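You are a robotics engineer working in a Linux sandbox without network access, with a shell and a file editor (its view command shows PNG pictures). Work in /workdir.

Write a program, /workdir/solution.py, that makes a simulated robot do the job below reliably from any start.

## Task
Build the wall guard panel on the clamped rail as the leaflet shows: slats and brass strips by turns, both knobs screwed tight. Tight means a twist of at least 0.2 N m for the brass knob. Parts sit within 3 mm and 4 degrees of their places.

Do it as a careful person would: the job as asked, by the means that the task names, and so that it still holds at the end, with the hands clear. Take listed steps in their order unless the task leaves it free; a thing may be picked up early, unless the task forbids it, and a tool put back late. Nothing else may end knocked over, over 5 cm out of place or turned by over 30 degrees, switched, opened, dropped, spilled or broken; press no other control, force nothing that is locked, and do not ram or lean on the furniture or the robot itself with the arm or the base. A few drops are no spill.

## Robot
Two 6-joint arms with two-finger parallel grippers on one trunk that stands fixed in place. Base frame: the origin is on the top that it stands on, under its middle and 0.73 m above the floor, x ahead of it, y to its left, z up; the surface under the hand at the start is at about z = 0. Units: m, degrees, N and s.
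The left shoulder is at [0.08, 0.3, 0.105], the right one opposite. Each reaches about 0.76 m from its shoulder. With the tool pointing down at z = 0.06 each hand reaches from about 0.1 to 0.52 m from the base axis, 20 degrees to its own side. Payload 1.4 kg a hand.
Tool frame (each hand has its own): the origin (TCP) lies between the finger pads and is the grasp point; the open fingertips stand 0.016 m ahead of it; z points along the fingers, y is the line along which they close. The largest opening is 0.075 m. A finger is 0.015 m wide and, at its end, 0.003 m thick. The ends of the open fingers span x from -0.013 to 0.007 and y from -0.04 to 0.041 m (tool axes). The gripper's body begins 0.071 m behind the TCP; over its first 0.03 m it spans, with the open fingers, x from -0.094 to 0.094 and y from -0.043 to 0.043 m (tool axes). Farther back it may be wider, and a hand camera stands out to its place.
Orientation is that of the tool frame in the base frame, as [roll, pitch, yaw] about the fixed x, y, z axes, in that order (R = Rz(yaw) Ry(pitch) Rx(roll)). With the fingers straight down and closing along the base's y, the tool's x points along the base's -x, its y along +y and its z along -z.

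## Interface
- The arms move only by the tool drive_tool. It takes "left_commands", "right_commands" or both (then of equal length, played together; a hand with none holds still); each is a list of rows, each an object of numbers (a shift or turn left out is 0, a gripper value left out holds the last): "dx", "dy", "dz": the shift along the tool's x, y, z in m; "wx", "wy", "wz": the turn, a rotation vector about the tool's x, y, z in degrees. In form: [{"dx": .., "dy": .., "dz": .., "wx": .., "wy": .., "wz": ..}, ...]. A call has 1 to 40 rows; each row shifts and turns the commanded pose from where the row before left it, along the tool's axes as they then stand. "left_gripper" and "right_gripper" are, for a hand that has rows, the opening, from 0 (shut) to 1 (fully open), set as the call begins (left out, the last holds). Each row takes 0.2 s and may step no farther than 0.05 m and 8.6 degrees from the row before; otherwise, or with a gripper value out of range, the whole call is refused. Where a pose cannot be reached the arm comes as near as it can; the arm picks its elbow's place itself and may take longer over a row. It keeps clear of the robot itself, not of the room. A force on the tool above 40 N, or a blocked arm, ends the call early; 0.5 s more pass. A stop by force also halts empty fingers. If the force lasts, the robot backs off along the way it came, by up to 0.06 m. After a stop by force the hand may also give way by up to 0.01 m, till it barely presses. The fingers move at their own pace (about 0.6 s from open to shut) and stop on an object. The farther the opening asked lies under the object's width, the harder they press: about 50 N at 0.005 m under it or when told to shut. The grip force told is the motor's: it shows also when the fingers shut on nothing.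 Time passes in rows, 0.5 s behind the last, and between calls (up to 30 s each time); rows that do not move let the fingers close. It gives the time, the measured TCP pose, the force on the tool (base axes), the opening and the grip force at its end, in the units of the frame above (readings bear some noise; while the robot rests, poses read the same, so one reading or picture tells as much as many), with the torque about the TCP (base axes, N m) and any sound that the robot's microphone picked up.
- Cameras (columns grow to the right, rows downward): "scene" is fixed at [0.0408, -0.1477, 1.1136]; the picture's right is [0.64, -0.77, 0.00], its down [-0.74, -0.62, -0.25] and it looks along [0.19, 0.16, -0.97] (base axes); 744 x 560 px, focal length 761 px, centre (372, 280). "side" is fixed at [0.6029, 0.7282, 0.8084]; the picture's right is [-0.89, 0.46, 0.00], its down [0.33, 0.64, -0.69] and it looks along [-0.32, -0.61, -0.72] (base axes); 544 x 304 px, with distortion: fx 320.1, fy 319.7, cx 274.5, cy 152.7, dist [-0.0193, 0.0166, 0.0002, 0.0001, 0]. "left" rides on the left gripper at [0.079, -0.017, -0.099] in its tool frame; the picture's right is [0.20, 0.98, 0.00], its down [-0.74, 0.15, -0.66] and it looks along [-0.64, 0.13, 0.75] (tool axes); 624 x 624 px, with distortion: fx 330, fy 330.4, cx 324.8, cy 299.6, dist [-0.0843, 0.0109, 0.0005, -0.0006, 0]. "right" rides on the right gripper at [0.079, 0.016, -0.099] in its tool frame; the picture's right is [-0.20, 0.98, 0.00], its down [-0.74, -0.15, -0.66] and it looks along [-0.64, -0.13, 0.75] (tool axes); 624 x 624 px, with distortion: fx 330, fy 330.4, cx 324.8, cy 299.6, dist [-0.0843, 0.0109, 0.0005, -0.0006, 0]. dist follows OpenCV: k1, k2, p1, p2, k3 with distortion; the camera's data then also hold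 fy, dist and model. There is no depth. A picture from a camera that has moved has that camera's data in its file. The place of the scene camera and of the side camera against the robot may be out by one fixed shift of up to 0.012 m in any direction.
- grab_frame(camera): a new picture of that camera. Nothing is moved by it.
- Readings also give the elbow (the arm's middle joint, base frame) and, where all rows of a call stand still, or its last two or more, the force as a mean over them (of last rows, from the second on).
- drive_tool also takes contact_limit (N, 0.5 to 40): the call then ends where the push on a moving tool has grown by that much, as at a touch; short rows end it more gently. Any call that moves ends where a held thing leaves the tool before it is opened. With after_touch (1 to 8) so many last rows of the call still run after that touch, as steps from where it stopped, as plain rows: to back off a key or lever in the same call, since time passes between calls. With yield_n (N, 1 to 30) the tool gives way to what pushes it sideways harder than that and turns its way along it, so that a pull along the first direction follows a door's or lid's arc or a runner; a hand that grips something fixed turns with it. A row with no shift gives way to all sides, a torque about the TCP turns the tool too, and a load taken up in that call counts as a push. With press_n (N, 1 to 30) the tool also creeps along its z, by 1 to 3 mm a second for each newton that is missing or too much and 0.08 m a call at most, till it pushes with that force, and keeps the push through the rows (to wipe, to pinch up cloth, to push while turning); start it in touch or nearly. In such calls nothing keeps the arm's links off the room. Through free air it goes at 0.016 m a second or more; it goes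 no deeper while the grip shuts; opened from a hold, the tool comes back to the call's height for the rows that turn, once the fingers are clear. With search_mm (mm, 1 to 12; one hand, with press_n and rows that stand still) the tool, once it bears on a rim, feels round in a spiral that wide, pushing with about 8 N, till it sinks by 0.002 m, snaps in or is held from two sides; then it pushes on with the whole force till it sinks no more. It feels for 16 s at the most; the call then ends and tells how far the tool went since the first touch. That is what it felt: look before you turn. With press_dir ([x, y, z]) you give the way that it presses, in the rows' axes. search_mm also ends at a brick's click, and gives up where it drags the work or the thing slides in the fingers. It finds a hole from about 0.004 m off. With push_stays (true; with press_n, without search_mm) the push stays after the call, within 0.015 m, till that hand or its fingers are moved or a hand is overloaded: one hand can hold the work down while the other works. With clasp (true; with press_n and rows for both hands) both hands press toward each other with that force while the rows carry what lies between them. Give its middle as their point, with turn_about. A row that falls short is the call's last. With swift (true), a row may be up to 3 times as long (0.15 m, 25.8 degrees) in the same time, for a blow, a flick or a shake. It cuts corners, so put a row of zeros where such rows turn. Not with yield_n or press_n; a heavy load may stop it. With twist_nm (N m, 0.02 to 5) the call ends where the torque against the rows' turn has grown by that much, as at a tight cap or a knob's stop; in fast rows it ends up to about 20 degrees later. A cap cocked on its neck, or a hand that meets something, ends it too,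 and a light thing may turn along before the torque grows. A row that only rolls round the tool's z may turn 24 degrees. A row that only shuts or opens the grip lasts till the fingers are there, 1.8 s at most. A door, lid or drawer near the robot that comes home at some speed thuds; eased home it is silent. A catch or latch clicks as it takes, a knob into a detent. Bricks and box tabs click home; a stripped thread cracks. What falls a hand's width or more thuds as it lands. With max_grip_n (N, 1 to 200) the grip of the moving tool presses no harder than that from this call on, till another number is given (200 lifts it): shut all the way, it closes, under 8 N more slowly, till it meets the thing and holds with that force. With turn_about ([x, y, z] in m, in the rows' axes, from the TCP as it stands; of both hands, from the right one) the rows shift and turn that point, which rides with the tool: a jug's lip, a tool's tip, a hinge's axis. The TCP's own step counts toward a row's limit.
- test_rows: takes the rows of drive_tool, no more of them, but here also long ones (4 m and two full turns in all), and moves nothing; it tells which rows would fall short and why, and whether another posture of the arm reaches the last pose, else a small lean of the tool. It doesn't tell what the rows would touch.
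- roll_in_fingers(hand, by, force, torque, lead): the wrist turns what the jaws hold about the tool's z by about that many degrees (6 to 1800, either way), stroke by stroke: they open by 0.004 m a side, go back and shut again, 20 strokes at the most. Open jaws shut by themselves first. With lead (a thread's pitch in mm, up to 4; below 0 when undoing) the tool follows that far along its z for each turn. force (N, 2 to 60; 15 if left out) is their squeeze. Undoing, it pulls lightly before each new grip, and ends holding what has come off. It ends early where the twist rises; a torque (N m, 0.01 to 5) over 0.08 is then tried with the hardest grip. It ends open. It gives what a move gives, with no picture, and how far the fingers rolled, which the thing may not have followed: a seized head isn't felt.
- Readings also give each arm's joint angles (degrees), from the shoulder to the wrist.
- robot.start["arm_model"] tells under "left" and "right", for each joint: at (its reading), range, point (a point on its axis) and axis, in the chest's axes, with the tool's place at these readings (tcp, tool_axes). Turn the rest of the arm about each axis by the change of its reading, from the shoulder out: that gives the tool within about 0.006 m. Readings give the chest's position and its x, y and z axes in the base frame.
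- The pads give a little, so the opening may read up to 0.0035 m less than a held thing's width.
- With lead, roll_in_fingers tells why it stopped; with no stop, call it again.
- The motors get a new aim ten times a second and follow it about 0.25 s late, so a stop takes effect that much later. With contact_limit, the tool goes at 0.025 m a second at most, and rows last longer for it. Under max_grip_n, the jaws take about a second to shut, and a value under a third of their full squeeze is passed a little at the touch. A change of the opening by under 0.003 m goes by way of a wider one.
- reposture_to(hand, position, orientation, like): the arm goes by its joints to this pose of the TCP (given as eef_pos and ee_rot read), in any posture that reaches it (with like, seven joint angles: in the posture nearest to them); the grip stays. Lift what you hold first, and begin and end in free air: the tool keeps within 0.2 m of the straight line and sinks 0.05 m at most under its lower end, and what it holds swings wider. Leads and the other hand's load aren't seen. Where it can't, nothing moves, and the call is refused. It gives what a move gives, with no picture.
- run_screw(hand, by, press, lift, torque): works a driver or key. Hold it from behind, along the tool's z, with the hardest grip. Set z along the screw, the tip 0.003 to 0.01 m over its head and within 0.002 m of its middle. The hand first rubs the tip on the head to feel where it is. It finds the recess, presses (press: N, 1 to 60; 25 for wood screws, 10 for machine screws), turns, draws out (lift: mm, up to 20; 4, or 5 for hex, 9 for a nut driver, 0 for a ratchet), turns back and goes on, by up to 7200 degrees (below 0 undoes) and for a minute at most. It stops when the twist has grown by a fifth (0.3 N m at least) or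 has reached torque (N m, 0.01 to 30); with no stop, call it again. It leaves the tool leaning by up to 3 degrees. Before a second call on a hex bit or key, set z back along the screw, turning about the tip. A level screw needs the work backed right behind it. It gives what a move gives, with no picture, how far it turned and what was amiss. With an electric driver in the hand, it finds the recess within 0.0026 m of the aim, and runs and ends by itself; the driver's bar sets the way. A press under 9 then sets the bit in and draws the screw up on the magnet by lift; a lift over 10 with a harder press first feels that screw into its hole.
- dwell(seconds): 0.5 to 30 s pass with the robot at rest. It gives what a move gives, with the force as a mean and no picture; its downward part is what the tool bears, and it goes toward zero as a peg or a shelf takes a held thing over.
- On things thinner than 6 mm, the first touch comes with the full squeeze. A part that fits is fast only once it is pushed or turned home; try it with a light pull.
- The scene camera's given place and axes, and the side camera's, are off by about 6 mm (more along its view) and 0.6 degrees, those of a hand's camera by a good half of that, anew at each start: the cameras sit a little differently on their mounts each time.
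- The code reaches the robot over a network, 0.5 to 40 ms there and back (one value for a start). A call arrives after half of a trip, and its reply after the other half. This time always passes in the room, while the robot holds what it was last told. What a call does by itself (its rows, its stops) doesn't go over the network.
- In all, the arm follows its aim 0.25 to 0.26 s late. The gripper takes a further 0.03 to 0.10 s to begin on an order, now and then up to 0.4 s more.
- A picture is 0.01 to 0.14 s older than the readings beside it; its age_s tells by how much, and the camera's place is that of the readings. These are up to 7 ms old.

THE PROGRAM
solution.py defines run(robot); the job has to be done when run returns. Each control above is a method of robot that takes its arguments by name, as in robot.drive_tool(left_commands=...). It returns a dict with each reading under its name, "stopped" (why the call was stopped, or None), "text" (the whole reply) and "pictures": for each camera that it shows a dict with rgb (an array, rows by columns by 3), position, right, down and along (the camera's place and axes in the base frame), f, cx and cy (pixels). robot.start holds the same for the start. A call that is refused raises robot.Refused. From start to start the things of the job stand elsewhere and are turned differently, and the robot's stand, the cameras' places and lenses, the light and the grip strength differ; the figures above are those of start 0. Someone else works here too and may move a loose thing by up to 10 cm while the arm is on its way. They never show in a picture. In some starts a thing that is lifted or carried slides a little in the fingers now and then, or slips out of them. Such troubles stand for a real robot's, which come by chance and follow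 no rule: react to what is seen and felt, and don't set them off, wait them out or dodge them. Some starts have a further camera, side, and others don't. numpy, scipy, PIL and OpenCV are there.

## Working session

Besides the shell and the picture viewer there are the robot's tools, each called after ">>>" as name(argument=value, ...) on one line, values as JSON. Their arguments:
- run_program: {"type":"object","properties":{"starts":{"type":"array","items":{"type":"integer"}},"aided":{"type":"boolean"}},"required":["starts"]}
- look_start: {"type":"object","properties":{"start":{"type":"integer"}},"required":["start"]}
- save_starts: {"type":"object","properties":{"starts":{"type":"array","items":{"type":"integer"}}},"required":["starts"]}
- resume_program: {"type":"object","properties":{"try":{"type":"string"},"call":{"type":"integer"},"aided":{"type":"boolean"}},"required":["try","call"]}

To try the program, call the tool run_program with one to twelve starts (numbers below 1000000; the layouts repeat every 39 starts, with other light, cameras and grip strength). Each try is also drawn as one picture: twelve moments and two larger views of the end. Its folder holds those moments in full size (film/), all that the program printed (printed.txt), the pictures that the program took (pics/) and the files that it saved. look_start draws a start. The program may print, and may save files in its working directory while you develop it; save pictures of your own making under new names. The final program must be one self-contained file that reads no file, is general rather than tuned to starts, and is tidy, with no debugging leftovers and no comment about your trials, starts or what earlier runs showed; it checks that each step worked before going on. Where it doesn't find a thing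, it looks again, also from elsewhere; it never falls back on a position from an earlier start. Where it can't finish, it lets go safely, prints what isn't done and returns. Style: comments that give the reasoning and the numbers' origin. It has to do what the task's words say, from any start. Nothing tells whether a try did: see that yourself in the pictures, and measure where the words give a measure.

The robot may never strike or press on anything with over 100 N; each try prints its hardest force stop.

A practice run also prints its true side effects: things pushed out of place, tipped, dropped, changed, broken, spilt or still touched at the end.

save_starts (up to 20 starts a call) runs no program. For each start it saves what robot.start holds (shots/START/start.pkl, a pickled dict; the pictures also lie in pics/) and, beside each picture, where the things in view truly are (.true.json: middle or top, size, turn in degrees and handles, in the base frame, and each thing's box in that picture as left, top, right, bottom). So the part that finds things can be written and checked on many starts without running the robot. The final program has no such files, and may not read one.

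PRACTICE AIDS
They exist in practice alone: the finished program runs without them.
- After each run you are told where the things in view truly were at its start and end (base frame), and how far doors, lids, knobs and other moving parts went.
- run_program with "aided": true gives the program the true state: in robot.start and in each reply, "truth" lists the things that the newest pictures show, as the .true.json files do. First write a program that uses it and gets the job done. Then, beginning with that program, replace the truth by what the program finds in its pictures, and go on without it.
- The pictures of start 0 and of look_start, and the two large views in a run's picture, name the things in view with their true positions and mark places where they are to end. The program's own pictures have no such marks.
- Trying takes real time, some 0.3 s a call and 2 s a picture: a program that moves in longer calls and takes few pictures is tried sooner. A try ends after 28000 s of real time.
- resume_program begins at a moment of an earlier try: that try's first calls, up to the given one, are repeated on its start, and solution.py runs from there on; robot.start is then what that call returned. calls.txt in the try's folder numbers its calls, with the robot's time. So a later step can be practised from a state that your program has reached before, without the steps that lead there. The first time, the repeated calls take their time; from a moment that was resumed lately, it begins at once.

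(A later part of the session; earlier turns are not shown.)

```bash
cd /workdir && cat src/30_vision.py src/35_search.py
```

```text
# --------------------------------------------------------------------------------------- vision

def camera_pose(picture):
    axes = np.array([picture['right'], picture['down'], picture['along']]).T
    return pose(Rotation.from_matrix(axes).as_matrix(), picture['position'])


class Camera:
    """A fixed camera. Its errors (here: of its pose) are learnt from the pictures."""

    def __init__(self, name, picture):
        self.name, self.given = name, camera_pose(picture)
        self.errors = np.zeros(6)
        self.doubt = spread(0.8 * DEG, 12 * MM)     # the data sheet's 0.6 degrees, 6 and 12 mm

    def scatter(self, slopes):
        """Covariance of a picture's pose about what a perfect calibration would say."""
        return spread(0.01 * DEG, 0.1 * MM)

    def locate(self, given, errors):
        """Where the camera truly is when its place is given so."""
        return nudge(given, errors)


class View:
    """A picture and the pose that it was taken from."""

    def __init__(self, camera, picture, robot_balls=None):
        self.camera, self.rgb, self.given = camera, picture['rgb'], camera_pose(picture)
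        self.size = np.array(self.rgb.shape[1::-1])
        self.focal = np.array([picture['f'], picture.get('fy', picture['f'])])
        self.centre = np.array([picture['cx'], picture['cy']]) - 0.5
        self.dist = np.array(picture.get('dist', np.zeros(5)), float)
        self.predict()
        self.T = self.expected
        self.hide(robot_balls)

    def predict(self):
        """The pose that the calibration expects, and how it depends on the camera's errors."""
        errors = self.camera.errors
        self.expected = self.camera.locate(self.given, errors)
        self.slopes = np.array([offset(self.camera.locate(self.given, errors + step), self.expected)
                                for step in 1e-5 * np.eye(len(errors))]).T / 1e-5

    def hide(self, balls):
        """Depth map (at a quarter of the size) of the robot, which is given as balls x, y, z, radius."""
        self.robot_depth = np.full(self.size[::-1] // 4 + 1, 9, 'f4')
        if balls is None:
            return
        centres = apply(inv(self.T), balls[:, :3])
        first = unit(np.cross(centres, [0.3, 1, 0]))
        second = unit(np.cross(centres, first))
        angles = np.linspace(0, 2 * np.pi, 10, endpoint=False)[:, None, None]
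        rims = centres + (balls[:, 3:] + MM) * 1.05 * (np.cos(angles) * first + np.sin(angles) * second)
        outlines = np.clip(self.pixel(rims) / 4, -999, 999).astype(np.int32)
        for k in np.argsort(-centres[:, 2]):
            if centres[k, 2] > max(0.02, 0.5 * norm(centres[k]) - balls[k, 3]) and rims[:, k, 2].min() > 0:
                cv2.fillConvexPoly(self.robot_depth, outlines[:, k].copy(), centres[k, 2])

    def pixel(self, points):
        """Pixels of points in the camera's frame."""
        xy = points[..., :2] / np.maximum(points[..., 2:], MM)
        x, y, (k1, k2, p1, p2) = xy[..., 0], xy[..., 1], self.dist[:4]
        r2 = np.minimum(x * x + y * y, 3)
        skew = np.stack([2 * p1 * x * y + p2 * (r2 + 2 * x * x), p1 * (r2 + 2 * y * y) + 2 * p2 * x * y], -1)
        return (xy * (1 + k1 * r2 + k2 * r2 * r2)[..., None] + skew) * self.focal + self.centre

    def shows(self, points):
        """Pixels of points in the camera's frame, and which are in the picture and not behind the robot."""
        pixels = self.pixel(points)
        inner = np.clip(pixels, 3, self.size - 4)
        cell = inner.astype(int) // 4
        depth = points[..., 2]
        return pixels, (inner == pixels).all(-1) & (depth > 0.02) & (depth < self.robot_depth[cell[..., 1], cell[..., 0]])


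def cast(view, bodies, xy):
    """Follows rays (x/z, y/z) to the bodies or the table: depth, material, normal and body (-1: table)."""
    rays = np.c_[xy, np.ones(len(xy))]
    depth = view.T[2, 3] / np.maximum(-rays @ view.T[2, :3], 0.01)
    material, owner = np.full(len(rays), PLAIN), np.full(len(rays), -1)
    normal = np.tile([0, 0, 1.0], (len(rays), 1))

    def passing(among, corners):
        if corners[:, 2].min() < 5 * MM:
            return among if corners[:, 2].max() > 5 * MM else among[:0]
        flat, x, y = corners[:, :2] / corners[:, 2:], xy[among, 0], xy[among, 1]
        low, high = flat.min(0), flat.max(0)
        return among[(x > low[0]) & (x < high[0]) & (y > low[1]) & (y < high[1])]

    for k, body in enumerate(bodies):
        seen = inv(view.T) @ body.T
        near, eye = passing(np.arange(len(rays)), apply(seen, body.kind.corners)), inv(seen)
        for piece in body.kind.pieces if len(near) else ():
            i = passing(near, apply(seen, piece.corners))
            if len(i):
                reach, facing = piece.hit(eye[:3, 3], rays[i] @ seen[:3, :3])
                first = reach < depth[i]
                i = i[first]
                depth[i], material[i], owner[i] = reach[first], piece.material, k
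                normal[i] = facing[first] @ body.T[:3, :3].T
    return depth, material, normal, owner


class Edges:
    """Points on those edges of the wanted bodies that a view should show, a few pixels apart."""

    def __init__(self, view, wanted, bodies, spacing=4):
        to_camera, eye = inv(view.T), view.T[None, :3, 3]
        lines, owner = [], []
        for body in wanted:
            origin = apply(inv(body.T), eye)[0]
            lines.append(apply(to_camera @ body.T, np.concatenate([p.outline(origin) for p in body.kind.pieces])))
            owner.append(np.full(len(lines[-1]), bodies.index(body)))
        lines, owner = np.concatenate(lines), np.concatenate(owner)

        depth = np.maximum(lines[..., 2], 0.03)
        length = norm(np.diff(lines[..., :2] / depth[..., None], axis=1)[:, 0]) * view.focal[0]
        count = np.where(length > 1.5, np.clip(np.round(length / spacing), 1, 200), 0).astype(int)
        line = np.repeat(np.arange(len(lines)), count)
        share = (np.arange(len(line)) - (np.cumsum(count) - count)[line] + 0.5) / count[line]
        share = share * depth[line, 0] / (share * depth[line, 0] + (1 - share) * depth[line, 1])
        along = lines[line, 1] - lines[line, 0]
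        points = lines[line, 0] + share[:, None] * along
        pixels, shown = view.shows(points)
        points, along, pixels, owner = points[shown], along[shown], pixels[shown], owner[line[shown]]

        # A ray to either side tells whether the edge is hidden, and what differs across it.
        xy = points[:, :2] / points[:, 2:]
        aside = unit((along[:, :2] - xy * along[:, 2:])[:, ::-1] * [-1, 1]) * 0.8 / view.focal[0]
        depth, material, normal, met = (a.reshape(2, len(xy), *a.shape[1:])
                                        for a in cast(view, bodies, np.r_[xy - aside, xy + aside]))
        slack = 0.5 * MM + 4 * points[:, 2] / view.focal[0]
        keep = (depth.min(0) > points[:, 2] - slack) & ((met == owner) & (np.abs(depth - points[:, 2]) < slack)).any(0)
        keep &= ((material[0] != material[1]) | ((normal[0] * normal[1]).sum(1) < 0.8) | (met[0] != met[1])
                 | (np.abs(depth[0] - depth[1]) > 2 * slack))
        points, along = points[keep], along[keep]

        self.view, self.owner, self.pixels = view, owner[keep], pixels[keep]
        self.points = apply(view.T, points)
        self.warmer = np.sign(WARMTH[material[1]] - WARMTH[material[0]])[keep]    # the more coloured side
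        self.across = unit((view.pixel(points + 1e-3 * along) - self.pixels)[:, ::-1] * [-1, 1])
        self.gain = np.stack([((view.pixel(points + step) - self.pixels) * self.across).sum(1)
                              for step in 1e-5 * np.eye(3)], 1) @ view.T[:3, :3].T / 1e-5

    def slopes(self, origin):
        """Pixels across the edges for a change of the points' pose about the origin(s)."""
        return np.c_[np.cross(self.points - origin, self.gain), self.gain]

    def likeness(self, moves, blur):
        """For each of many rigid moves of the points: how well the outlines then follow the change of colour."""
        colour = cv2.resize(self.view.rgb, None, fx=0.5, fy=0.5, interpolation=cv2.INTER_AREA).astype('f4')
        tint = cv2.GaussianBlur((colour[..., 0] - colour[..., 2]) / (colour.mean(2) + 12), (0, 0), blur / 2)
        rise = np.dstack([cv2.Sobel(tint, -1, 1, 0), cv2.Sobel(tint, -1, 0, 1)]) * blur / 4
        used = self.warmer != 0
        if not used.any():
            return np.zeros(len(moves))
        spots = self.view.pixel(apply(inv(self.view.T) @ moves, self.points[used])) / 2 - 0.25
        rise = cv2.remap(rise, np.clip(spots, -9, 9999).astype('f4'), None, cv2.INTER_LINEAR)
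        return np.tanh((rise * self.across[used]).sum(-1) * self.warmer[used] * 3).sum(1)

    def strength(self, reach):
        """How much the picture looks like these edges, at every half pixel up to reach to both sides."""
        image = cv2.GaussianBlur(self.view.rgb.astype('f4'), (0, 0), 0.7)
        steps = np.arange(-reach - 1, reach + 1.1, 0.5)
        spots = (self.pixels[:, None] + steps[:, None] * self.across[:, None]).astype('f4')
        along = (1.5 * self.across[:, None, ::-1] * [1, -1]).astype('f4')
        colour = sum(cv2.remap(image, spots + k * along, None, cv2.INTER_LINEAR, borderMode=cv2.BORDER_REPLICATE)
                     for k in (-1, 0, 1)) / 3
        red, green, blue = colour[..., 0], colour[..., 1], colour[..., 2]
        light = (red + green + blue) / 3 + 12        # the 12 keeps the grain of dark places down
        level = cv2.blur(light, (9, 1))[:, 2:-2]
        bright, warm, hue, tint = (a[:, 4:] - a[:, :-4] for a in
                                   (light, red - blue, green - (red + blue) / 2, (red - blue) / light))
        coloured = warm ** 2 + 2 * hue ** 2
        # An outline against the table must get warmer towards the part; a shadow's edge does not.
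        outline = np.sqrt(bright ** 2 / 4 + coloured) * np.clip(self.warmer[:, None] * tint / 0.08, 0, 1)
        return np.where(self.warmer[:, None] != 0, outline, 0.8 * np.sqrt(bright ** 2 + coloured)) / level

    def candidates(self, reach):
        """For each point, the five best edges in the picture: their distance in pixels and their weight."""
        if not len(self.pixels):
            return np.zeros((0, 5)), np.zeros((0, 5))
        strength = self.strength(reach)
        before, here, after = strength[:, :-2], strength[:, 1:-1], strength[:, 2:]
        peak = (here > before) & (here >= after) & (here > 0.035)
        place = (np.arange(1, strength.shape[1] - 1) / 2 - reach
                 + peak * (before - after) / 4 / np.minimum(before - 2 * here + after, -1e-6))
        weight = peak * here / (here + 0.12) * np.sqrt(here / (strength.max(1, keepdims=True) + 1e-6))
        best = np.argsort(-weight, 1)[:, :5]
        return np.take_along_axis(place, best, 1), np.take_along_axis(weight, best, 1)


def views_doubt(views):
    """Joint covariance of the views' poses: views of one camera share its calibration errors."""
    shared = np.block([[a.slopes @ a.camera.doubt @ b.slopes.T if a.camera is b.camera else np.zeros((6, 6))
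                        for b in views] for a in views])
    return shared + linalg.block_diag(*[view.camera.scatter(view.slopes) for view in views])


def align(views, loose, bodies, reaches, marks=(), steady=False):
    """Moves the loose bodies ({body: covariance of its pose}) and, unless steady, the views until edges
    and pictures agree. Marks are bodies that stay put and help to place the views. Each round looks
    so many pixels to both sides. Returns the covariance of the result, views first."""
    moving = list(views) + list(loose)
    anchors = np.array([view.T if steady else view.expected for view in views] + [body.T for body in loose])
    prior = linalg.block_diag(1e12 * np.eye(6 * len(views)) if steady else np.linalg.inv(views_doubt(views)),
                              *[np.linalg.inv(doubt) for doubt in loose.values()])
    slots = np.array([moving.index(body) if body in loose else -1 for body in bodies])
    origins = np.array([body.T[:3, 3] for body in bodies])
    for reach in reaches:
        values, columns, found = [], [], []
        for k, view in enumerate(views):
            edges = Edges(view, list(loose) + list(marks), bodies)
            slot = slots[edges.owner, None]
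            values.append(np.c_[-edges.slopes(view.T[:3, 3]), edges.slopes(origins[edges.owner]) * (slot >= 0)])
            columns.append(np.c_[np.full_like(slot, 6 * k) + np.arange(6), 6 * np.maximum(slot, 0) + np.arange(6)])
            found.append(edges.candidates(reach))
        place, weight = (np.concatenate(a) for a in zip(*found))
        slopes = sparse.csr_matrix((np.concatenate(values).ravel(), np.concatenate(columns).ravel(),
                                    12 * np.arange(len(place) + 1)), (len(place), len(prior)))
        moved, change = offset(np.array([m.T for m in moving]), anchors).ravel(), np.zeros(len(prior))
        # Each point is drawn to its candidates by how near they are, with a pull that narrows step by step.
        for width in np.geomspace(0.45 * reach, max(0.5, 0.1 * reach), 8):
            miss = place - (slopes @ change)[:, None]
            pull = weight * np.exp(-0.5 * (miss / width) ** 2)
            scale = 1 / (pull.sum(1) + 0.2) / (1 + width ** 2) / 3      # neighbours err alike: a third each
            normal = prior + (slopes.T @ sparse.diags(scale * pull.sum(1)) @ slopes).toarray()
            change += np.linalg.solve(normal, slopes.T @ (scale * (pull * miss).sum(1)) - prior @ (moved + change))
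        for thing, step in zip(moving, change.reshape(-1, 6)):
            thing.T = nudge(thing.T, step)
    return np.linalg.inv(normal)


def learn(views, left_over=None):
    """Puts the aligned views' departure from their expected poses down to the cameras' errors. Given the
    covariance that the alignment left over, the calibration also becomes that much surer."""
    doubt = views_doubt(views)
    surprise = np.concatenate([offset(view.T, view.expected) for view in views])
    for camera in {view.camera for view in views}:
        slopes = np.concatenate([view.slopes if view.camera is camera else np.zeros((6, len(camera.errors)))
                                 for view in views])
        gain = np.linalg.solve(doubt, slopes @ camera.doubt).T
        camera.errors = camera.errors + gain @ surprise
        if left_over is not None:
            camera.doubt = camera.doubt - gain @ (doubt - left_over[:len(doubt), :len(doubt)]) @ gain.T
    for view in views:
        view.predict()


def climb(score, doubt, blurs, count=600):
    """Cross-entropy search for the best scoring change, starting from draws with the given covariance."""
    best = np.zeros(len(doubt))
    for blur in blurs:
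        draws = RANDOM.multivariate_normal(best, doubt, count, method='cholesky')
        elite = draws[np.argsort(-score(draws, blur))[:count // 12]]
        best, doubt = elite.mean(0), 0.8 * np.cov(elite.T) + 0.3 * doubt
    return best


def find_jig(views):
    """Tries the clamped rail all over the part of the table that both arms reach."""
    jig = Body(JIG, shift(0.38, -0.04))
    edges = [Edges(view, [jig], [jig], spacing=8) for view in views]
    places = grid(np.arange(0.25, 0.52, 0.006), np.arange(-0.26, 0.22, 0.006), np.array([-4, 0, 4]) * DEG)
    poses = shift(places[:, 0], places[:, 1]) @ spin('z', places[:, 2])
    scores = np.concatenate([sum(e.likeness(some @ inv(jig.T), 3) for e in edges) for some in np.array_split(poses, 10)])
    jig.T = poses[scores.argmax()]
    return jig


def aim_roughly(views, jig):
    """Brings the views of one uncalibrated camera near enough to their true poses for align to take over.
    All of them share the same few errors, so a chance match in one of them does not win."""
    edges = [Edges(view, [jig], [jig], spacing=10) for view in views]
    doubt = views[0].camera.doubt.copy()
    doubt[3:5, 3:5] += np.eye(2) * (10 * MM) ** 2        # the rail's place is as yet only roughly known

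    def score(errors, blur):
        return sum(e.likeness(e.view.T @ inv(nudge(e.view.expected, errors @ e.view.slopes.T)), blur) for e in edges)

    errors = climb(score, doubt, np.geomspace(9, 2.5, 12))
    for view in views:
        view.T = nudge(view.expected, view.slopes @ errors)


# -------------------------------------------------------------------------------- finding parts

def colour_maps(view, jig):
    """For each pixel: how surely it is teak, how surely brass, and whether it counts, each from 0 to 255."""
    image = cv2.GaussianBlur(view.rgb.astype('f4'), (0, 0), 0.8) + 1
    # The bare table makes up the greyer half of what lies around the rail, and gives the colour cast.
    table = grid(np.arange(-0.35, 0.1, 0.01), np.arange(-0.44, 0.44, 0.01), [0])
    pixels, shown = view.shows(apply(inv(view.T) @ jig.T, table))
    if shown.sum() > 50:
        samples = image[tuple(pixels[shown].round().astype(int).T[::-1])]
        samples = samples / samples.mean(1, keepdims=True)
        tint = samples[:, 0] - samples[:, 2]
        image /= np.median(samples[tint <= np.percentile(tint, 70)], 0)
    red, green, blue = np.moveaxis(image / (image.mean(2, keepdims=True) + 12), 2, 0)
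    # Table, paper and the tan racks have a hue of 0 +- 0.012 on this scale, teak -0.075 and brass +0.11.
    hue = green - (red + blue) / 2 - 0.055 * (red - blue)
    coloured = np.clip((red - blue - 0.1) / 0.25, 0, 1)
    maps = np.dstack([coloured * np.clip((-hue - 0.01) / 0.03, 0, 1), coloured * np.clip((hue - 0.015) / 0.04, 0, 1),
                      np.ones_like(hue)])
    maps[0, 0] = 0
    return (255 * maps).astype('u1')


class Cloud:
    """The space over the bench as cubes; those that look like teak or brass from every side are filled."""

    STEP = 3 * MM

    def __init__(self, views, jig):
        self.views, self.maps = views, [colour_maps(view, jig) for view in views]
        self.low = jig.T[:3, 3] + [-0.42, -0.47, self.STEP / 2]
        self.shape = (np.array([0.72, 0.98, 0.21]) / self.STEP).astype(int)
        self.cells = np.concatenate([self.carve(grid(slab, *map(np.arange, self.shape[1:])))
                                     for slab in np.array_split(np.arange(self.shape[0]), 60)])
        self.points = self.low + self.STEP * self.cells
        self.spots = [self.project(view, self.points) for view in views]
        self.free = np.ones(len(self.cells), bool)
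        self.filled, brass = self.vote()
        self.shares = {TEAK: 1 - brass, BRASS: brass}

    @staticmethod
    def project(view, points):
        """Index of each point's pixel; that of the first pixel, which says nothing, where it is not shown."""
        pixels, shown = view.shows(apply(inv(view.T), points))
        return (pixels.round() @ [1, view.size[0]] * shown).astype('i4')

    def carve(self, cells):
        votes = np.zeros((len(cells), 3), 'f4')
        for view, maps in zip(self.views, self.maps):
            votes += maps.reshape(-1, 3)[self.project(view, self.low + self.STEP * cells)] / 255
            alive = votes[:, 0] + votes[:, 1] > 0.6 * votes[:, 2] - 1.5
            cells, votes = cells[alive], votes[alive]
        return cells[votes[:, 0] + votes[:, 1] > 0.45 * votes[:, 2] + 0.5]

    def vote(self):
        """How surely each cube is filled, and how surely with brass."""
        teak, brass, seen = sum(maps.reshape(-1, 3)[spots] / 255 for maps, spots in zip(self.maps, self.spots)).T
        return (np.clip(((teak + brass) / (seen + 0.8) - 0.45) / 0.35, 0, 1),
                np.clip(2 * brass / (teak + brass + 1e-6) - 0.5, 0, 1))

    def remove(self, body):
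        """Empties the body's place; the pixels that it covers now speak less for anything else."""
        self.free &= body.distance(self.points) > 2.5 * MM
        for view, maps in zip(self.views, self.maps):
            for piece in body.kind.pieces:
                corners = apply(inv(view.T) @ body.T, piece.corners)
                if piece.material in (TEAK, BRASS) and corners[:, 2].min() > 0.02:
                    outline = cv2.convexHull(view.pixel(corners).clip(-3000, 3000).round().astype('i4'))
                    cv2.fillConvexPoly(maps, outline, 0)
                    cv2.polylines(maps, [outline], True, 0, 3)

    def field(self, material, but):
        """The cubes' filling with this material, but for the places of some bodies."""
        filled = (0.6 * self.filled + 0.4 * self.vote()[0]) * self.free * self.shares[material]
        for body in but:
            filled *= body.distance(self.points) > 2.5 * MM
        field = np.zeros(self.shape, 'f4')
        field[tuple(self.cells.T)] = filled
        return field

    def at(self, field, points):
        spots = np.moveaxis((points - self.low) / self.STEP, -1, 0)
        return ndimage.map_coordinates(field, spots, order=1, mode='grid-constant')

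    def fit(self, field, kind, poses):
        """How well the kind's inside is filled at these poses, and a shell around it empty."""
        inside = grid(*[np.linspace(-1, 1, 16 if half > 0.05 else 3) * (half - 2.5 * MM) for half in kind.half])
        shell = np.concatenate([np.where(np.arange(3) == axis, side * (kind.half + 4 * MM), inside)
                                [side * inside[:, axis] > kind.half[axis] - 3 * MM] for axis in range(3) for side in (1, -1)])
        ends = shell[np.abs(shell).max(1) > kind.half.max() + MM]
        filling = [self.at(field, apply(poses, points)).mean(-1) for points in (inside, shell, ends)]
        return filling[0] - 0.4 * filling[1] - 0.15 * filling[2]

    def best(self, kind, but):
        """The pose at which the kind fits the cloud best, or None."""
        field = self.field(kind.material, but)
        core = ndimage.uniform_filter(field, int(2 * kind.half.min() / self.STEP) - 1)
        filled = self.points[core[tuple(self.cells.T)] > 0.5]
        if len(filled) < 20:
            return None
        if kind is KNOB:
            # The nuts of the neighbouring job look alike; they stand 0.48 m to the left of the rail.
            places = filled[RANDOM.integers(len(filled), size=6000)]
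            places[:, 1] = np.minimum(places[:, 1], self.low[1] + 0.47 + 0.4)
            poses = pose(np.eye(3), places)
        else:
            # Two filled cubes nearly a part's length apart propose its axis.
            a, b = filled.astype('f4')[RANDOM.integers(len(filled), size=(2, 600000))]
            apart = np.abs(norm(b - a) / kind.half.max() - 1.75) < 0.25
            a, b = a[apart], b[apart]
            if not len(a):
                return None
            joined = sum(self.at(core, a + share * (b - a)) for share in np.linspace(0, 1, 12))
            a, b = (ends[np.argsort(-joined)[:150]] for ends in (a, b))
            axis = unit(b - a)
            level = unit(np.cross([1e-6, 0, 1], axis))
            poses = pose(np.stack([axis, level, np.cross(axis, level)], -1), (a + b) / 2)
            rolls = spin('x', np.arange(0, 180, 22.5) * DEG) @ spin('y', 90 * DEG) if kind is STILE else spin('x', np.r_[0, 90 * DEG])
            poses = (poses[:, None] @ rolls).reshape(-1, 4, 4)
        start = poses[self.fit(field, kind, poses).argmax()]
        doubt = Body(kind, start).doubt(3 * MM, 0.1 * kind.half.clip(0.02))
        T = nudge(start, climb(lambda draws, _: self.fit(field, kind, nudge(start, draws)), doubt, range(8), 150))
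        return T if self.fit(field, kind, T) > 0.25 else None


def agreement(views, body, bodies):
    """The share of the body's edges that the views do show, of those that they should. The ends of a bar
    count by themselves as well, since its long edges look the same wherever it lies along them."""
    shown, ends = [], []
    for view in views:
        edges = Edges(view, [body], bodies)
        place, weight = edges.candidates(3)
        shown.append(np.minimum((weight * np.exp(-0.5 * place ** 2)).max(1, initial=0) / 0.2, 1))
        ends.append(np.abs(unit(edges.gain) @ body.T[:3, 0]) * body.kind.half[0] > 0.04)
    shown, ends = np.concatenate(shown), np.concatenate(ends)
    body.detail = f'{shown.sum() / (len(shown) + 10):.2f}/{len(shown)} e{shown[ends].sum() / max(ends.sum(), 1):.2f}/{ends.sum()}'
    return min(shown.sum() / (len(shown) + 10), 0.3 + (shown[ends].sum() + 5) / (ends.sum() + 5))


def guesses(kind, T):
    """The ways in which a part can rest that the cloud cannot tell apart."""
    if kind is KNOB:
        return [pose(np.eye(3), T[:3, 3])]
    if kind is STILE:
        if abs(T[2, 2]) > 0.97:
            T = shift(T[0, 3], T[1, 3], np.clip(T[2, 3], 0.076, 0.082) if T[2, 3] < 0.095 else T[2, 3])
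        return T @ spin('z', np.arange(0, 360, 30) * DEG)
    level = unit(np.cross([1e-6, 0, 1], T[:3, 0]))
    upright = pose(np.stack([T[:3, 0], level, np.cross(T[:3, 0], level)], -1), T[:3, 3])
    return [upright, upright @ spin('x', 90 * DEG)]


def settle(views, body, bodies, poses):
    """Aligns the body from each of these poses and leaves it at the best. Returns whether it is really there."""
    views = sorted(views, key=lambda view: -len(Edges(view, [body], bodies).points))[:10]
    results = []
    for T in poses:
        body.T = T
        align(views, {body: body.doubt(3 * MM, 3 * MM)}, bodies, (8, 5, 3), steady=True)
        results.append((agreement(views, body, bodies), body.T))
    # A strip looks much the same upright and flat, and most stand upright; the grip will tell.
    favour = np.r_[0.05 * (body.kind is STRIP), np.zeros(len(results) - 1)]
    share, T = results[np.argmax(favour + [share for share, _ in results])]
    body.all=[round(float(r[0]),2) for r in results]
    body.T = T if share > 0.72 else poses[0]
    return share > 0.72


def find_parts(views, jig, known, wanted):
    """Finds the wanted parts ({kind: count}) among the known bodies, the large ones first. Returns them,
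    and the places that looked like a missing part but whose edges did not bear that out."""
    cloud, found, doubtful = Cloud(views, jig), [], []
    for body in known:
        cloud.remove(body)
    for kind in (RAIL, STILE, SLAT, STRIP, KNOB):
        missing, rejected = wanted.get(kind, 0), []
        while missing and len(rejected) < 4 and (T := cloud.best(kind, rejected)) is not None:
            body = Body(kind, T)
            if settle(views, body, known + found + [body], guesses(kind, T)):
                cloud.remove(body)
                found.append(body)
                missing -= 1
            else:
                rejected.append(Body(kind, T))
        doubtful += rejected[:missing]
    return found, doubtful
```

```bash
cd /workdir && grep -v -E '^ *[0-9]+ +[0-9]+s (down|lined|entry|grip|in  )|^SNAP' runs/019_start17/notes.txt | cut -c1-190 | head -90
```

```text
  52  112s found 15 ('top rail', [227.0, -66.0, 9.0], [0.93, 0.41], '0.41/1593 e0.43/181') ('stile', [476.0, -71.0, 75.0], [0.75, 0.49, 0.66, 0.66, 0.64, 0.93, 0.93, 0.61, 0.64, 0.55, 0.58, 
  57  158s take  brass strip [ -39. -163.    4.] r9.0(t6/5 u72 w12 fall0) 0.88/82 e1.00/5 [-0.  -0.   0.1  0.2 -0.3  0.1] r1.8
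  69  185s load  r w11.2 g50 F[ 0.2 -0.2 -0.5] T[ 4  1 -1] 0.92/253 e1.00/11 [ 0.2  0.5  0.2 -1.1 -0.8 -0.9] r1.8 l1.2 s0.6
  71  190s set   [-0.1 -0.2  0.2 -0.2  0.5  0.8] r w11.2 g50 F[ 0.4 -0.3  0.9] T[11  1  1]
  75  195s seat  r w22.0 g0 F[-1.  -1.4 -0.7] T[ 2 -3 -6] 0.80/274 e1.00/13 [0.  0.4 0.1 1.2 0.7 0.2] r1.8 l1.2
  84  228s take  stile [44. -7. 76.] l1.0(t65/65 u2 w36 fall0) 0.95/193 e0.00/0 [ 0.1  0.  -0.2 -0.4 -1.1  0.1] l1.4
  99  258s load  l w35.3 g50 F[ 0.  -0.9 -0.8] T[0 1 3] 0.90/523 e0.00/0 [ 0.2  0.1  0.3 -2.  -1.9 -0. ] l1.3 r1.7 s1.0
 108  267s load  l w35.3 g50 F[-0.3  1.4 -1.9] T[-3  1 -2] 0.91/521 e0.00/0 [ 0.1 -0.   0.2  1.1  2.1  0.3] l1.3 r1.6 s1.0
 113  272s load  l w35.3 g50 F[-0.2 -0.3  0.1] T[ 3  4 -1] 0.91/532 e0.00/0 [-0.   0.  -0.  -0.5 -0.7 -0.4] l1.2 r1.5 s1.3
 127  301s seat  l w46.1 g0 F[ 0.8  0.1 -0.3] T[-3 -2  0] 0.94/588 e0.00/0 [ 0.   0.1 -0.2 -0.4 -0.6  0.5] l2.4 r1.1
 135  333s take  stile [  69. -429.   76.] r1.9(t45/45 u8 w28 fall0) 0.95/205 e0.00/0 [-0.   0.1 -0.6  0.1  0.3  0. ] r1.6
 150  362s load  r w27.7 g50 F[-0.1  0.1 -0.8] T[ 3  1 -1] 0.90/332 e0.00/0 [ 0.1  0.4 -1.   0.5  2.9 -0.4] r1.3 l1.9 s0.3
 152  367s set   [ 0.1 -0.2  0.1  0.2  0.6  0.5] r w27.7 g50 F[ 0.2  0.5 -1.5] T[-6  0  0]
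 156  372s seat  r w37.8 g0 F[ 0.   0.1 -0.2] T[0 0 0] 0.90/359 e0.00/0 [ 0.1 -0.   1.8  1.4  1.1  0.4] r0.8 l1.7
 162  390s take  stile [ -25. -188.   76.] r1.0(t65/65 u2 w36 fall0) 0.96/214 e0.00/0 [ 0.2  0.1 -0.3  0.   0.1 -0.6] r1.0
 173  412s load  r w35.6 g50 F[ 0.5 -0.4 -1.2] T[0 0 2] 0.93/632 e0.00/0 [-0.2  0.1  0.5  0.8  1.   0.9] r0.3 l1.0 s0.3
 179  418s load  r w35.6 g50 F[ 1.8  0.3 -0.6] T[-1  4 -3] 0.92/621 e0.00/0 [ 0.   0.1  0.1  0.2 -0.3  0.3] r0.5 l0.8 s0.7
 191  441s seat  r w46.1 g0 F[ 1.2  0.4 -0.8] T[-6 -1  5] 0.97/415 e0.00/0 [ 0.3  0.4  0.2  0.1 -0.5  0.9] r0.5 l1.0
 196  457s take  slat [-113.  337.   15.] l4.4(t53/50 u70 w10 fall3) 0.86/98 e0.00/0 [-0.1  0.2  0.  -0.3 -0.1  0.4] l2.7
 208  481s load  l w9.0 g50 F[-0.6  0.7 -0.6] T[-3  2 -2] 0.92/209 e0.99/19 [-0.1 -0.   0.3 -1.9 -3.2  0.5] l1.0 r0.6 s0.9
 212  489s RELAX [-0.1 -1.   2.2] [-1.5  0.1 -0.1]
 218  493s load  l w9.0 g50 F[ 0.6 -0.4 -0.9] T[-3  0 -1] 0.94/204 e0.98/19 [ 0.1 -0.1 -0.3  0.5  0.5 -0.4] l1.0 r0.6 s0.8
 230  512s load  l w9.0 g50 F[ 1.4 -0.6  0.3] T[2 1 1] 0.94/200 e1.00/5 [ 0.  -0.2  0.1  0.4  0.9  0.1] l1.2 r0.3 s1.0
 240  535s seat  l w20.2 g0 F[-0.6  0.9 -1.1] T[-1 -2  1] 0.96/274 e0.83/4 [ 0.   0.   0.1 -0.4  0.6  0.7] l1.4 r0.8
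 246  556s take  brass strip [-310.   47.    6.] l4.8(t0/90 u0 w12 fall18) 0.95/202 e1.00/4 [ 0.1 -0.  -0.2 -0.5 -0.5  0.3] l1.4
 259  584s load  l w11.2 g50 F[-0.9  0.6 -0.5] T[2 0 0] 0.96/378 e0.83/18 [ 0.5  0.3  0.  -1.5  0.3  1.4] l1.1 r0.8 s0.5
 263  586s load  l w11.2 g50 F[-1.6  0.8 -0.8] T[1 2 4] 0.95/370 e0.80/18 [-0.   0.4  0.  -0.5 -0.1  0.3] l1.5 r0.9 s0.9
 275  603s load  l w11.2 g50 F[ 0.1  0.2 -0.5] T[-2  0  0] 0.94/360 e1.00/12 [-0.1  0.3  0.   0.8  0.5  0. ] l0.9 r0.8 s0.8
 285  622s wide  0.45/380 e0.50/2 [0.1 0.  0.5 0.6 0.2 1.9] l1.4 r0.8
 285  622s seat  l w22.0 g0 F[-0.2  0.6  0.2] T[ 2 -2  0] 0.70/148 e0.68/18 [ -2.2   0.5  -3.2   4.4  16.4 -14.8] l1.6 r0.8
 291  669s take  brass strip [ -20. -244.   11.] r9.3(t3/0 u0 w10 fall0) 0.93/190 e1.00/2 [ 0.  -0.1  0.2  0.6 -0.1 -0.1] r0.8
 301  686s load  r w9.0 g50 F[ 0.4  0.1 -0.2] T[-2  3  0] 0.86/341 e1.00/11 [-0.3  0.1  0.3 -0.9 -0.9  1.2] r0.9 l0.4 s0.6
 303  691s set   [-0.3  0.1 -0.2 -0.9 -0.2  0.7] r w9.0 g50 F[-0.7  0.1  1.7] T[ 2 -3  0]
 307  695s seat  r w20.2 g0 F[-0.4  0.3 -0.6] T[-1 -1  1] 0.68/315 e1.00/5 [-0.1  0.4 -0.2  0.3 -0.5 -0.4] r1.0 l0.7
 311  733s take  brass strip [ -20. -281.   11.] r9.4(t5/0 u0 w10 fall0) 0.92/196 e1.00/3 [-0.   0.  -0.   0.5 -0.3  0.3] r1.1
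 322  752s load  r w9.4 g50 F[-0.4  0.4 -0.2] T[ 0  2 -2] 0.88/369 e0.86/34 [-0.1 -0.4  0.4  1.8  0.4 -0.4] r1.0 l1.7 s0.8
 324  757s set   [-0.1  0.3  0.1 -0.3 -0.2  0.7] r w9.0 g50 F[ 0.  -0.4 -0.7] T[ 1 -5  4]
 328  761s seat  r w20.2 g0 F[-0.5  0.5 -1. ] T[ 0  1 -3] 0.95/412 e0.92/27 [ 0.1 -0.3 -0.2 -1.6  1.2 -0.2] r0.9 l1.2
 334  811s take  brass strip [ -19. -318.   11.] r9.4(t4/0 u0 w10 fall0) 0.94/185 e1.00/2 [-0.  -0.   0.1  0.8 -0.3  0.1] r0.4
 345  836s load  r w9.0 g50 F[0.1 0.1 0.1] T[-2 -3  2] 0.95/374 e0.87/4 [ 0.3 -0.2  0.6  0.  -0.3 -0.4] r0.4 l0.6 s0.7
 347  841s set   [-0.   0.  -0.1 -0.3  0.1  1.5] r w9.0 g50 F[ 0.6 -0.1  1.7] T[ 0 11 -2]
 351  845s seat  r w20.2 g0 F[ 0.5 -1.   0. ] T[ 0 -1 -2] 0.79/445 e0.98/11 [ 0.4  0.1 -0.1 -0.1  0.9  1.4] r0.6 l0.5
 359  901s take  brass strip [   4. -362.    9.] r9.4(t3/0 u0 w10 fall0) 0.94/196 e1.00/3 [ 0.  -0.1  0.1  1.   0.4 -0.1] r0.7
 370  920s load  r w9.0 g50 F[-0.8 -0.4 -1.3] T[1 3 0] 0.91/214 e0.00/0 [ 1.6 -0.2  0.1  0.9  0.1  2.8] r0.9 l0.6 s0.6
 372  926s set   [ 0.1  0.1 -0.1 -0.8  0.5  4.6] r w9.0 g49 F[-0.3 -0.3  1.7] T[1 1 1]
 376  930s seat  r w20.2 g0 F[ 0.3  0.  -0.4] T[-1 -1  2] 0.90/209 e1.00/1 [ 1.1 -0.   0.  -1.2  0.7  2.5] r0.6 l0.7
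 380  969s take  brass strip [  -8. -281.    9.] r9.4(t1/0 u0 w10 fall0) 0.95/193 e1.00/3 [0.1 0.  0.1 0.2 0.3 0.2] r1.2
 389  984s load  r w9.0 g50 F[-0.6 -0.3 -0.5] T[ 1 -2  2] 0.90/337 e0.98/9 [ 0.3  0.4  0.1 -0.9 -1.8 -0.2] r0.7 l1.3 s0.1
 391  989s set   [-0.1 -0.2 -0.  -0.1 -0.3  1.8] r w9.0 g50 F[ 0.4 -0.9  1.5] T[10 -3  0]
 395  993s seat  r w20.2 g0 F[ 0.6 -0.5 -0.1] T[-2 -2  0] 0.74/330 e1.00/4 [ 0.7 -0.2 -0.1 -0.4  0.8  1.4] r0.8 l1.3
 401 1043s take  brass strip [-266.  182.    7.] l9.4(t0/0 u0 w10 fall0) 0.92/193 e1.00/3 [ 0.   0.  -0.3 -1.  -1.1 -0.1] l1.7
 410 1057s load  l w9.0 g50 F[-0.4  0.3 -0.8] T[0 0 0] 0.96/281 e1.00/4 [-0.2 -0.9 -0.3  0.1 -0.2 -0.6] l1.1 r2.4 s0.7
 412 1062s set   [-0.1 -0.2  0.1  0.4 -0.   0.3] l w9.0 g50 F[ 0.  -0.1  0.3] T[ 0 -4  0]
 416 1066s seat  l w20.2 g0 F[-0.4 -0.6  0.6] T[-2 -2 -2] 0.94/318 e1.00/6 [ 0.2 -0.   0.2  0.2 -0.2  0.5] l0.6 r2.3
 423 1119s take  brass strip [ -21. -345.    7.] r9.4(t1/0 u0 w10 fall0) 0.73/181 e1.00/2 [-0.   0.  -0.5  0.7 -0.2  0.1] r0.7
 432 1134s load  r w9.0 g50 F[-2.   1.  -0.5] T[ 1 -3 -1] 0.95/412 e1.00/12 [ 0.2  0.9  0.4  0.7 -0.2  0.1] r0.8 l2.8 s0.7
 434 1138s set   [ 0.1 -0.2  0.2  0.1  1.2  2.7] r w9.0 g50 F[ 0.5 -0.6  0.7] T[5 1 3]
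 438 1142s seat  r w20.2 g0 F[-0.2 -1.3 -0.4] T[ 3  0 -1] 0.93/381 e1.00/7 [ 1.   0.4 -0.  -0.1  1.5  1.6] r0.6 l2.8
 442 1178s take  brass strip [ -11. -319.    8.] r9.4(t1/0 u0 w10 fall0) 0.95/199 e1.00/3 [ 0.   0.   0.1 -0.  -0.4  0.2] r1.4
 453 1202s load  r w9.0 g50 F[-0.7  0.1  0. ] T[-3 -3 -1] 0.91/424 e1.00/12 [ 0.4  0.4  0.  -0.6  0.7  0.5] r0.9 l2.0 s0.6
 456 1209s set   [-0.1 -0.5 -0.1  1.3 -0.1  3.5] r w9.0 g51 F[0.3 0.5 1.8] T[15 -3  0]
 460 1214s seat  r w20.2 g0 F[ 2.   0.  -0.1] T[ 2 -4  1] 0.84/372 e1.00/8 [ 0.8 -0.6  0.   2.8 -0.7  1.8] r0.8 l2.2
 467 1263s take  brass strip [ -13. -321.    8.] r9.4(t1/0 u0 w10 fall0) 0.95/196 e1.00/3 [ 0.1  0.   0.  -0.   0.6  0.2] r1.4
 476 1277s load  r w9.0 g50 F[ 0.  -0.7 -0.7] T[ 4  3 -1] 0.95/375 e1.00/12 [ 0.2  0.4 -0.   0.2 -2.5  0.8] r0.6 l0.8 s0.6
 478 1282s set   [-0.1 -0.2 -0.1  0.1 -0.1  3.4] r w9.0 g50 F[0.6 0.5 2.7] T[4 2 0]
 482 1286s seat  r w20.2 g0 F[ 1.1 -0.1  0. ] T[ 3 -2 -1] 0.85/296 e1.00/7 [ 1.   0.1 -0.  -0.3  0.7  2.1] r0.2 l1.0
 486 1322s take  brass strip [ -15. -284.    8.] r9.4(t1/0 u0 w10 fall0) 0.84/198 e1.00/3 [0.  0.  0.1 0.1 0.4 0.1] r0.6
 497 1349s load  r w9.0 g50 F[ 0.7 -0.3 -0.8] T[ 1  3 -1] 0.94/427 e0.99/13 [-0.2  0.2  0.  -0.5 -0.4  0.4] r0.6 l2.9 s0.5
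 499 1354s set   [-0.1 -0.2 -0.   0.8 -0.3  2.8] r w9.0 g50 F[ 0.4 -0.1  1.4] T[14 -2  0]
 503 1358s seat  r w20.2 g0 F[ 1.4 -0.5 -0.2] T[3 0 2] 0.82/359 e1.00/7 [ 0.4 -0.2  0.1  2.5 -0.5  1.2] r0.8 l3.2
 508 1404s take  brass strip [ -21. -330.    7.] r9.4(t0/0 u0 w10 fall0) 0.78/195 e1.00/3 [ 0.   0.   0.3 -0.2  0.4  0.1] r1.2
 517 1419s load  r w9.0 g50 F[ 0.  -0.2 -0.5] T[-3  2  4] 0.97/427 e1.00/4 [ 0.7  0.8 -0.2 -0.7 -1.4  0.7] r0.6 l2.7 s0.6
 519 1424s set   [ 0.2 -0.3  0.1 -0.4  0.6  2.7] r w9.0 g51 F[ 1.  -1.2  1.3] T[12  1  1]
 523 1428s seat  r w20.2 g0 F[ 0.4  0.4 -0.3] T[-2  1  0] 0.95/409 e1.00/12 [ 0.8  0.5  0.1 -0.3  0.7  1.7] r0.4 l2.8
 527 1464s take  brass strip [ -37. -344.    8.] r9.4(t1/0 u0 w10 fall0) 0.95/199 e1.00/3 [0.1 0.  0.  0.1 0.4 0.1] r0.5
 538 1489s load  r w9.0 g50 F[ 0.2 -0.2 -0.5] T[0 0 0] 0.95/410 e0.85/4 [-0.1  0.3 -0.2 -1.1  0.8 -0.7] r1.6 l2.5 s0.6
 540 1494s set   [ 0.  -0.2 -0.1 -0.2  0.1  1.8] r w9.0 g50 F[ 0.1 -0.8  1. ] T[12 -4  0]
 544 1498s seat  r w20.2 g0 F[0.  0.2 0.3] T[ 4 -2  5] 0.84/357 e1.00/7 [0.7 0.5 0.2 2.2 1.6 0.4] r0.9 l3.1
SETBACK 548 the left arm finds no free way
SETBACK 548 the left arm finds no free way
SETBACK 548 the left arm finds no free way
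SETBACK 548 the left arm finds no free way
END 548 1543.8 155 598 342 MB
```

```bash
cd /workdir && ls runs/019_start17 | head -100 | tr '\n' ' '; grep -n -A14 -E '^ 275 ' runs/019_start17/notes.txt | cut -c1-170; tail -30 runs/019_start17/printed.txt | cut -c1-200
```

```text
calls.txt film film.png log.pkl n0057_take.jpg n0069_load.jpg n0075_seat.jpg n0084_take.jpg n0099_load.jpg n0108_load.jpg n0113_load.jpg n0127_seat.jpg n0135_take.jpg n0150_load.jpg n0156_seat.jpg n0162_take.jpg n0173_load.jpg n0179_load.jpg n0191_seat.jpg n0196_take.jpg n0208_load.jpg n0218_load.jpg n0230_load.jpg n0240_seat.jpg n0246_take.jpg n0259_load.jpg n0263_load.jpg n0275_load.jpg n0285_seat.jpg n0285_wide.jpg n0291_take.jpg n0301_load.jpg n0307_seat.jpg n0311_take.jpg n0322_load.jpg n0328_seat.jpg n0334_take.jpg n0345_load.jpg n0351_seat.jpg n0359_take.jpg n0370_load.jpg n0376_seat.jpg n0380_take.jpg n0389_load.jpg n0395_seat.jpg n0401_take.jpg n0410_load.jpg n0416_seat.jpg n0423_take.jpg n0432_load.jpg n0438_seat.jpg n0442_take.jpg n0453_load.jpg n0460_seat.jpg n0467_take.jpg n0476_load.jpg n0482_seat.jpg n0486_take.jpg n0497_load.jpg n0503_seat.jpg n0508_take.jpg n0517_load.jpg n0523_seat.jpg n0527_take.jpg n0538_load.jpg n0544_seat.jpg notes.txt pics printed.txt snap127.pkl snap156.pkl snap191.pkl snap240.pkl snap285.pkl snap307.pkl snap328.pkl snap351.pkl snap376.pkl snap395.pkl snap416.pkl snap438.pkl snap460.pkl snap482.pkl snap503.pkl snap52.pkl snap523.pkl snap544.pkl snap75.pkl solution.py 83: 275  603s load  l w11.2 g50 F[ 0.1  0.2 -0.5] T[-2  0  0] 0.94/360 e1.00/12 [-0.1  0.3  0.   0.8  0.5  0. ] l0.9 r0.8 s0.8
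84: 275  603s in    [ 0.5 -0.3 -0.2 -0.7 -0.3  0.6]
85- 276  606s down  [-0.2 -0.1 -0.1  0.3 -0.3  0.6] l w11.2 g50 F[-0.7 -0.3 -1.2] T[ 2 -1 -2] 97.63 0
86- 277  608s down  [-0.3 -0.1  0.1  0.4  0.   1.1] l w11.2 g50 F[0.7 0.2 0.6] T[-2  2 -1] 80.17 0
87- 278  610s down  [-0.2  0.   0.  -0.6 -0.4  1.2] l w11.2 g50 F[ 0.4 -0.2  0. ] T[-1  0 -1] 51.72 0
88- 279  613s down  [ 0.2  0.2  0.  -1.  -0.4  0.2] l w11.2 g51 F[ 0.2  0.7 -0.5] T[2 2 2] 22.26 0
89- 280  616s down  [-0.5 -0.3  0.  -1.  -1.   7.5] l w11.2 g50 F[-0.1  1.4  0.6] T[1 0 0] 6.65 0
90- 281  618s down  [-0.7 -0.2  0.  -1.  -1.1  7.5] l w11.2 g50 F[-0.9  1.   1.1] T[-1  4  3] 7.02 0
91- 285  622s wide  0.45/380 e0.50/2 [0.1 0.  0.5 0.6 0.2 1.9] l1.4 r0.8
92- 285  622s seat  l w22.0 g0 F[-0.2  0.6  0.2] T[ 2 -2  0] 0.70/148 e0.68/18 [ -2.2   0.5  -3.2   4.4  16.4 -14.8] l1.6 r0.8
93-SNAP 285
94- 291  669s take  brass strip [ -20. -244.   11.] r9.3(t3/0 u0 w10 fall0) 0.93/190 e1.00/2 [ 0.  -0.1  0.2  0.6 -0.1 -0.1] r0.8
95- 295  676s grip  r w9.0 g50 F[-1.3  0.  -0.1] T[ 1  0 -3]
96- 301  686s load  r w9.0 g50 F[ 0.4  0.1 -0.2] T[-2  3  0] 0.86/341 e1.00/11 [-0.3  0.1  0.3 -0.9 -0.9  1.2] r0.9 l0.4 s0.6
97- 303  691s set   [-0.3  0.1 -0.2 -0.9 -0.2  0.7] r w9.0 g50 F[-0.7  0.1  1.7] T[ 2 -3  0]
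98- 307  695s seat  r w20.2 g0 F[-0.4  0.3 -0.6] T[-1 -1  1] 0.68/315 e1.00/5 [-0.1  0.4 -0.2  0.3 -0.5 -0.4] r1.0 l0.7
SETBACK 548 the left arm finds no free way
SETBACK 548 the left arm finds no free way
SETBACK 548 the left arm finds no free way
SETBACK 548 the left arm finds no free way
END 548 1543.8 155 598 342 MB
```

View /workdir/runs/019_start17/n0285_wide.jpg

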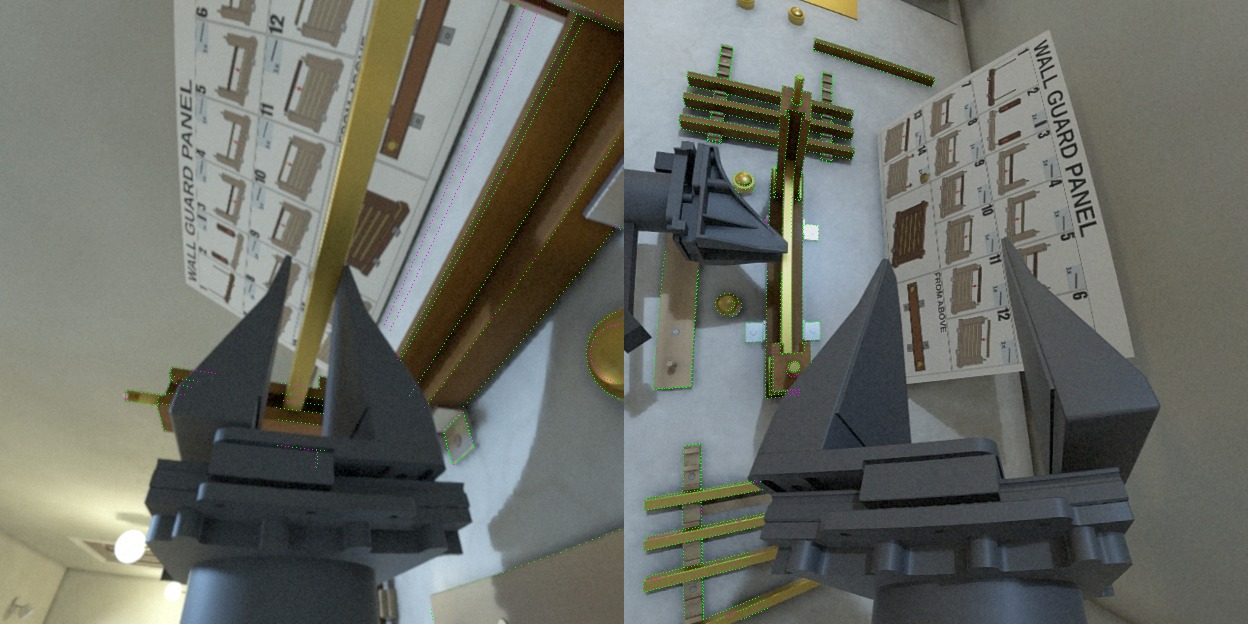

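```bash
cd /workdir && grep -v -E '^ *[0-9]+ +[0-9]+s (down|lined|entry|in  |load|set |seat|grip)|^SNAP' runs/019_start24/notes.txt | cut -c1-200 | head -60
```

```text
  52  113s found 15 ('top rail', [136.0, -20.0, 9.0], [0.94, 0.59], '0.59/1087 e0.61/130') ('stile', [388.0, 39.0, 75.0], [0.96, 0.53, 0.69, 0.6, 0.47, 0.71, 0.72, 0.47, 0.61, 0.65, 0.62, 0.96], '0.96
  57  156s take  slat [ -1. 168.   4.] l6.7(t0/0 u40 w18 fall0) 0.95/183 e1.00/7 [ 0.   0.1 -0.   0.5 -0.5  0.2] l1.1
  77  201s take  stile [70.  4. 76.] l1.0(t65/65 u5 w36 fall0) 0.90/208 e0.00/0 [ 0.1  0.2 -0.6 -0.3 -0.9  0.1] l1.5
 119  295s take  stile [-271.   41.   76.] r2.4(t65/65 u2 w36 fall0) 0.95/284 e0.00/0 [ 0.1  0.3 -0.8  0.5  0.3  0. ] r0.8
 164  397s take  slat [-22. 244.  15.] l2.8(t25/25 u48 w10 fall3) 0.92/111 e1.00/3 [ 0.   0.  -0.1  0.1 -0.4  0.2] l1.0
 198  471s take  brass strip [ -21. -206.   12.] r5.2(t30/30 u53 w10 fall3) 0.87/107 e1.00/4 [-0.  -0.   0.1  0.1  0.3  0.1] r0.4
 240  560s take  slat [-19. 280.  14.] l2.8(t25/25 u48 w10 fall3) 0.90/120 e1.00/3 [ 0.   0.  -0.1  0.2 -0.4  0.2] l1.2
 274  630s take  brass strip [ -21. -243.   12.] r5.2(t30/30 u53 w10 fall3) 0.86/109 e1.00/4 [-0.   0.   0.2 -0.1  0.1  0.1] r0.6
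 312  709s take  slat [-10. 325.  14.] l3.2(t20/20 u41 w10 fall3) 0.92/119 e1.00/3 [ 0.  -0.  -0.1  0.7 -0.2  0.2] l0.4
 349  783s take  brass strip [ -21. -281.   12.] r5.0(t21/20 u49 w10 fall3) 0.90/159 e1.00/17 [-0.  -0.   0.  -0.  -0.   0.2] r0.2
 383  848s take  slat [ 68. 388.   8.] l3.1(t25/25 u33 w10 fall0) 0.88/171 e0.76/21 [-0.  -0.1 -0.1  0.3  0.2 -0. ] l0.9
 416  910s take  brass strip [ -21. -318.   12.] r3.5(t20/20 u1 w10 fall3) 0.91/185 e1.00/3 [-0.   0.1 -0.   0.1 -0.1  0.3] r0.6
 454  978s take  brass strip [  0.   1. 138.] l3.6(t21/20 u1 w10 fall3) 0.95/179 e1.00/3 [ 0.1 -0.   0.1  0.4  0.5  0. ] l1.1
 468 1011s take  slat [-189.  413.    5.] l4.3(t0/90 u0 w18 fall9) 0.95/203 e1.00/6 [ 0.   0.1  0.2  0.1 -0.   0.2] l0.7
   STOP 473 stopped in row 16 (left hand): the held thing left the tool; the commanded pose is now the measured one
   SOUND 473 heard: thud
SETBACK 473 the left arm was stopped: stopped in row 16 (left hand): the held thing left the tool; the commanded pose is now the measured one
 478 1039s RELAX [-2.3 -0.2  0.1] [ 0.5 -1.7 -1.8]
 529 1141s again ('slat', '0.01/890 e0.00/43') | 0.96/1721 e0.94/391 0.01/890 e0.00/43 0.95/1164 e1.00/39 0.90/362 e0.00/0 0.90/263 e0.00/0
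 529 1141s found 15 ('slat', [301.0, 30.0, 39.0], [0.8, 0.78], '0.79/1099 e0.43/56') 0
 535 1193s wide  0.61/99 e0.00/0 [-0.   0.  -0.  -0.1  0.6  0.1] l1.4
 535 1193s wide  0.63/78 e0.00/0 [-4.4  1.4 -2.3 -0.1  0.  -8.2] l1.4
 535 1193s take  knob [-54.  46.   9.] l5.6(t15/10 u1 w26 fall0) 0.63/78 e0.00/0 [0. 0. 0. 0. 0. 0.] l1.4
SETBACK 535 the knob is not where it was
 589 1315s again | 0.96/1727 e0.95/396 0.93/1154 e0.94/46 0.90/339 e0.00/0 0.89/275 e0.00/0 0.84/1094 e0.59/60
 589 1315s found 15 0
 594 1351s wide  0.60/99 e0.00/0 [-0.   0.  -0.  -0.1  0.5  0.1] l1.4
 594 1351s wide  0.66/81 e0.00/0 [-3.3 -0.1  3.5  0.1  0.6 -5.5] l1.5
 594 1351s take  knob [-54.  46.   9.] l5.6(t15/10 u1 w26 fall0) 0.66/81 e0.00/0 [0. 0. 0. 0. 0. 0.] l1.5
SETBACK 594 the knob is not where it was
 647 1469s again | 0.96/1704 e0.94/385 0.93/1158 e0.95/46 0.90/344 e0.00/0 0.89/265 e0.00/0 0.86/1110 e0.67/60
 647 1469s found 15 0
 652 1508s take  knob [-54.  46.  10.] l5.8(t20/15 u1 w26 fall0) 0.69/82 e0.00/0 [-0.  -0.  -0.   0.2  0.8  0.1] l1.2
   STOP 660 stopped in row 23 (left hand): the held thing left the tool; the commanded pose is now the measured one
   SOUND 660 heard: thud
SETBACK 660 the left arm was stopped: stopped in row 23 (left hand): the held thing left the tool; the commanded pose is now the measured one
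END 660 1539.0 210 200 302 MB
```

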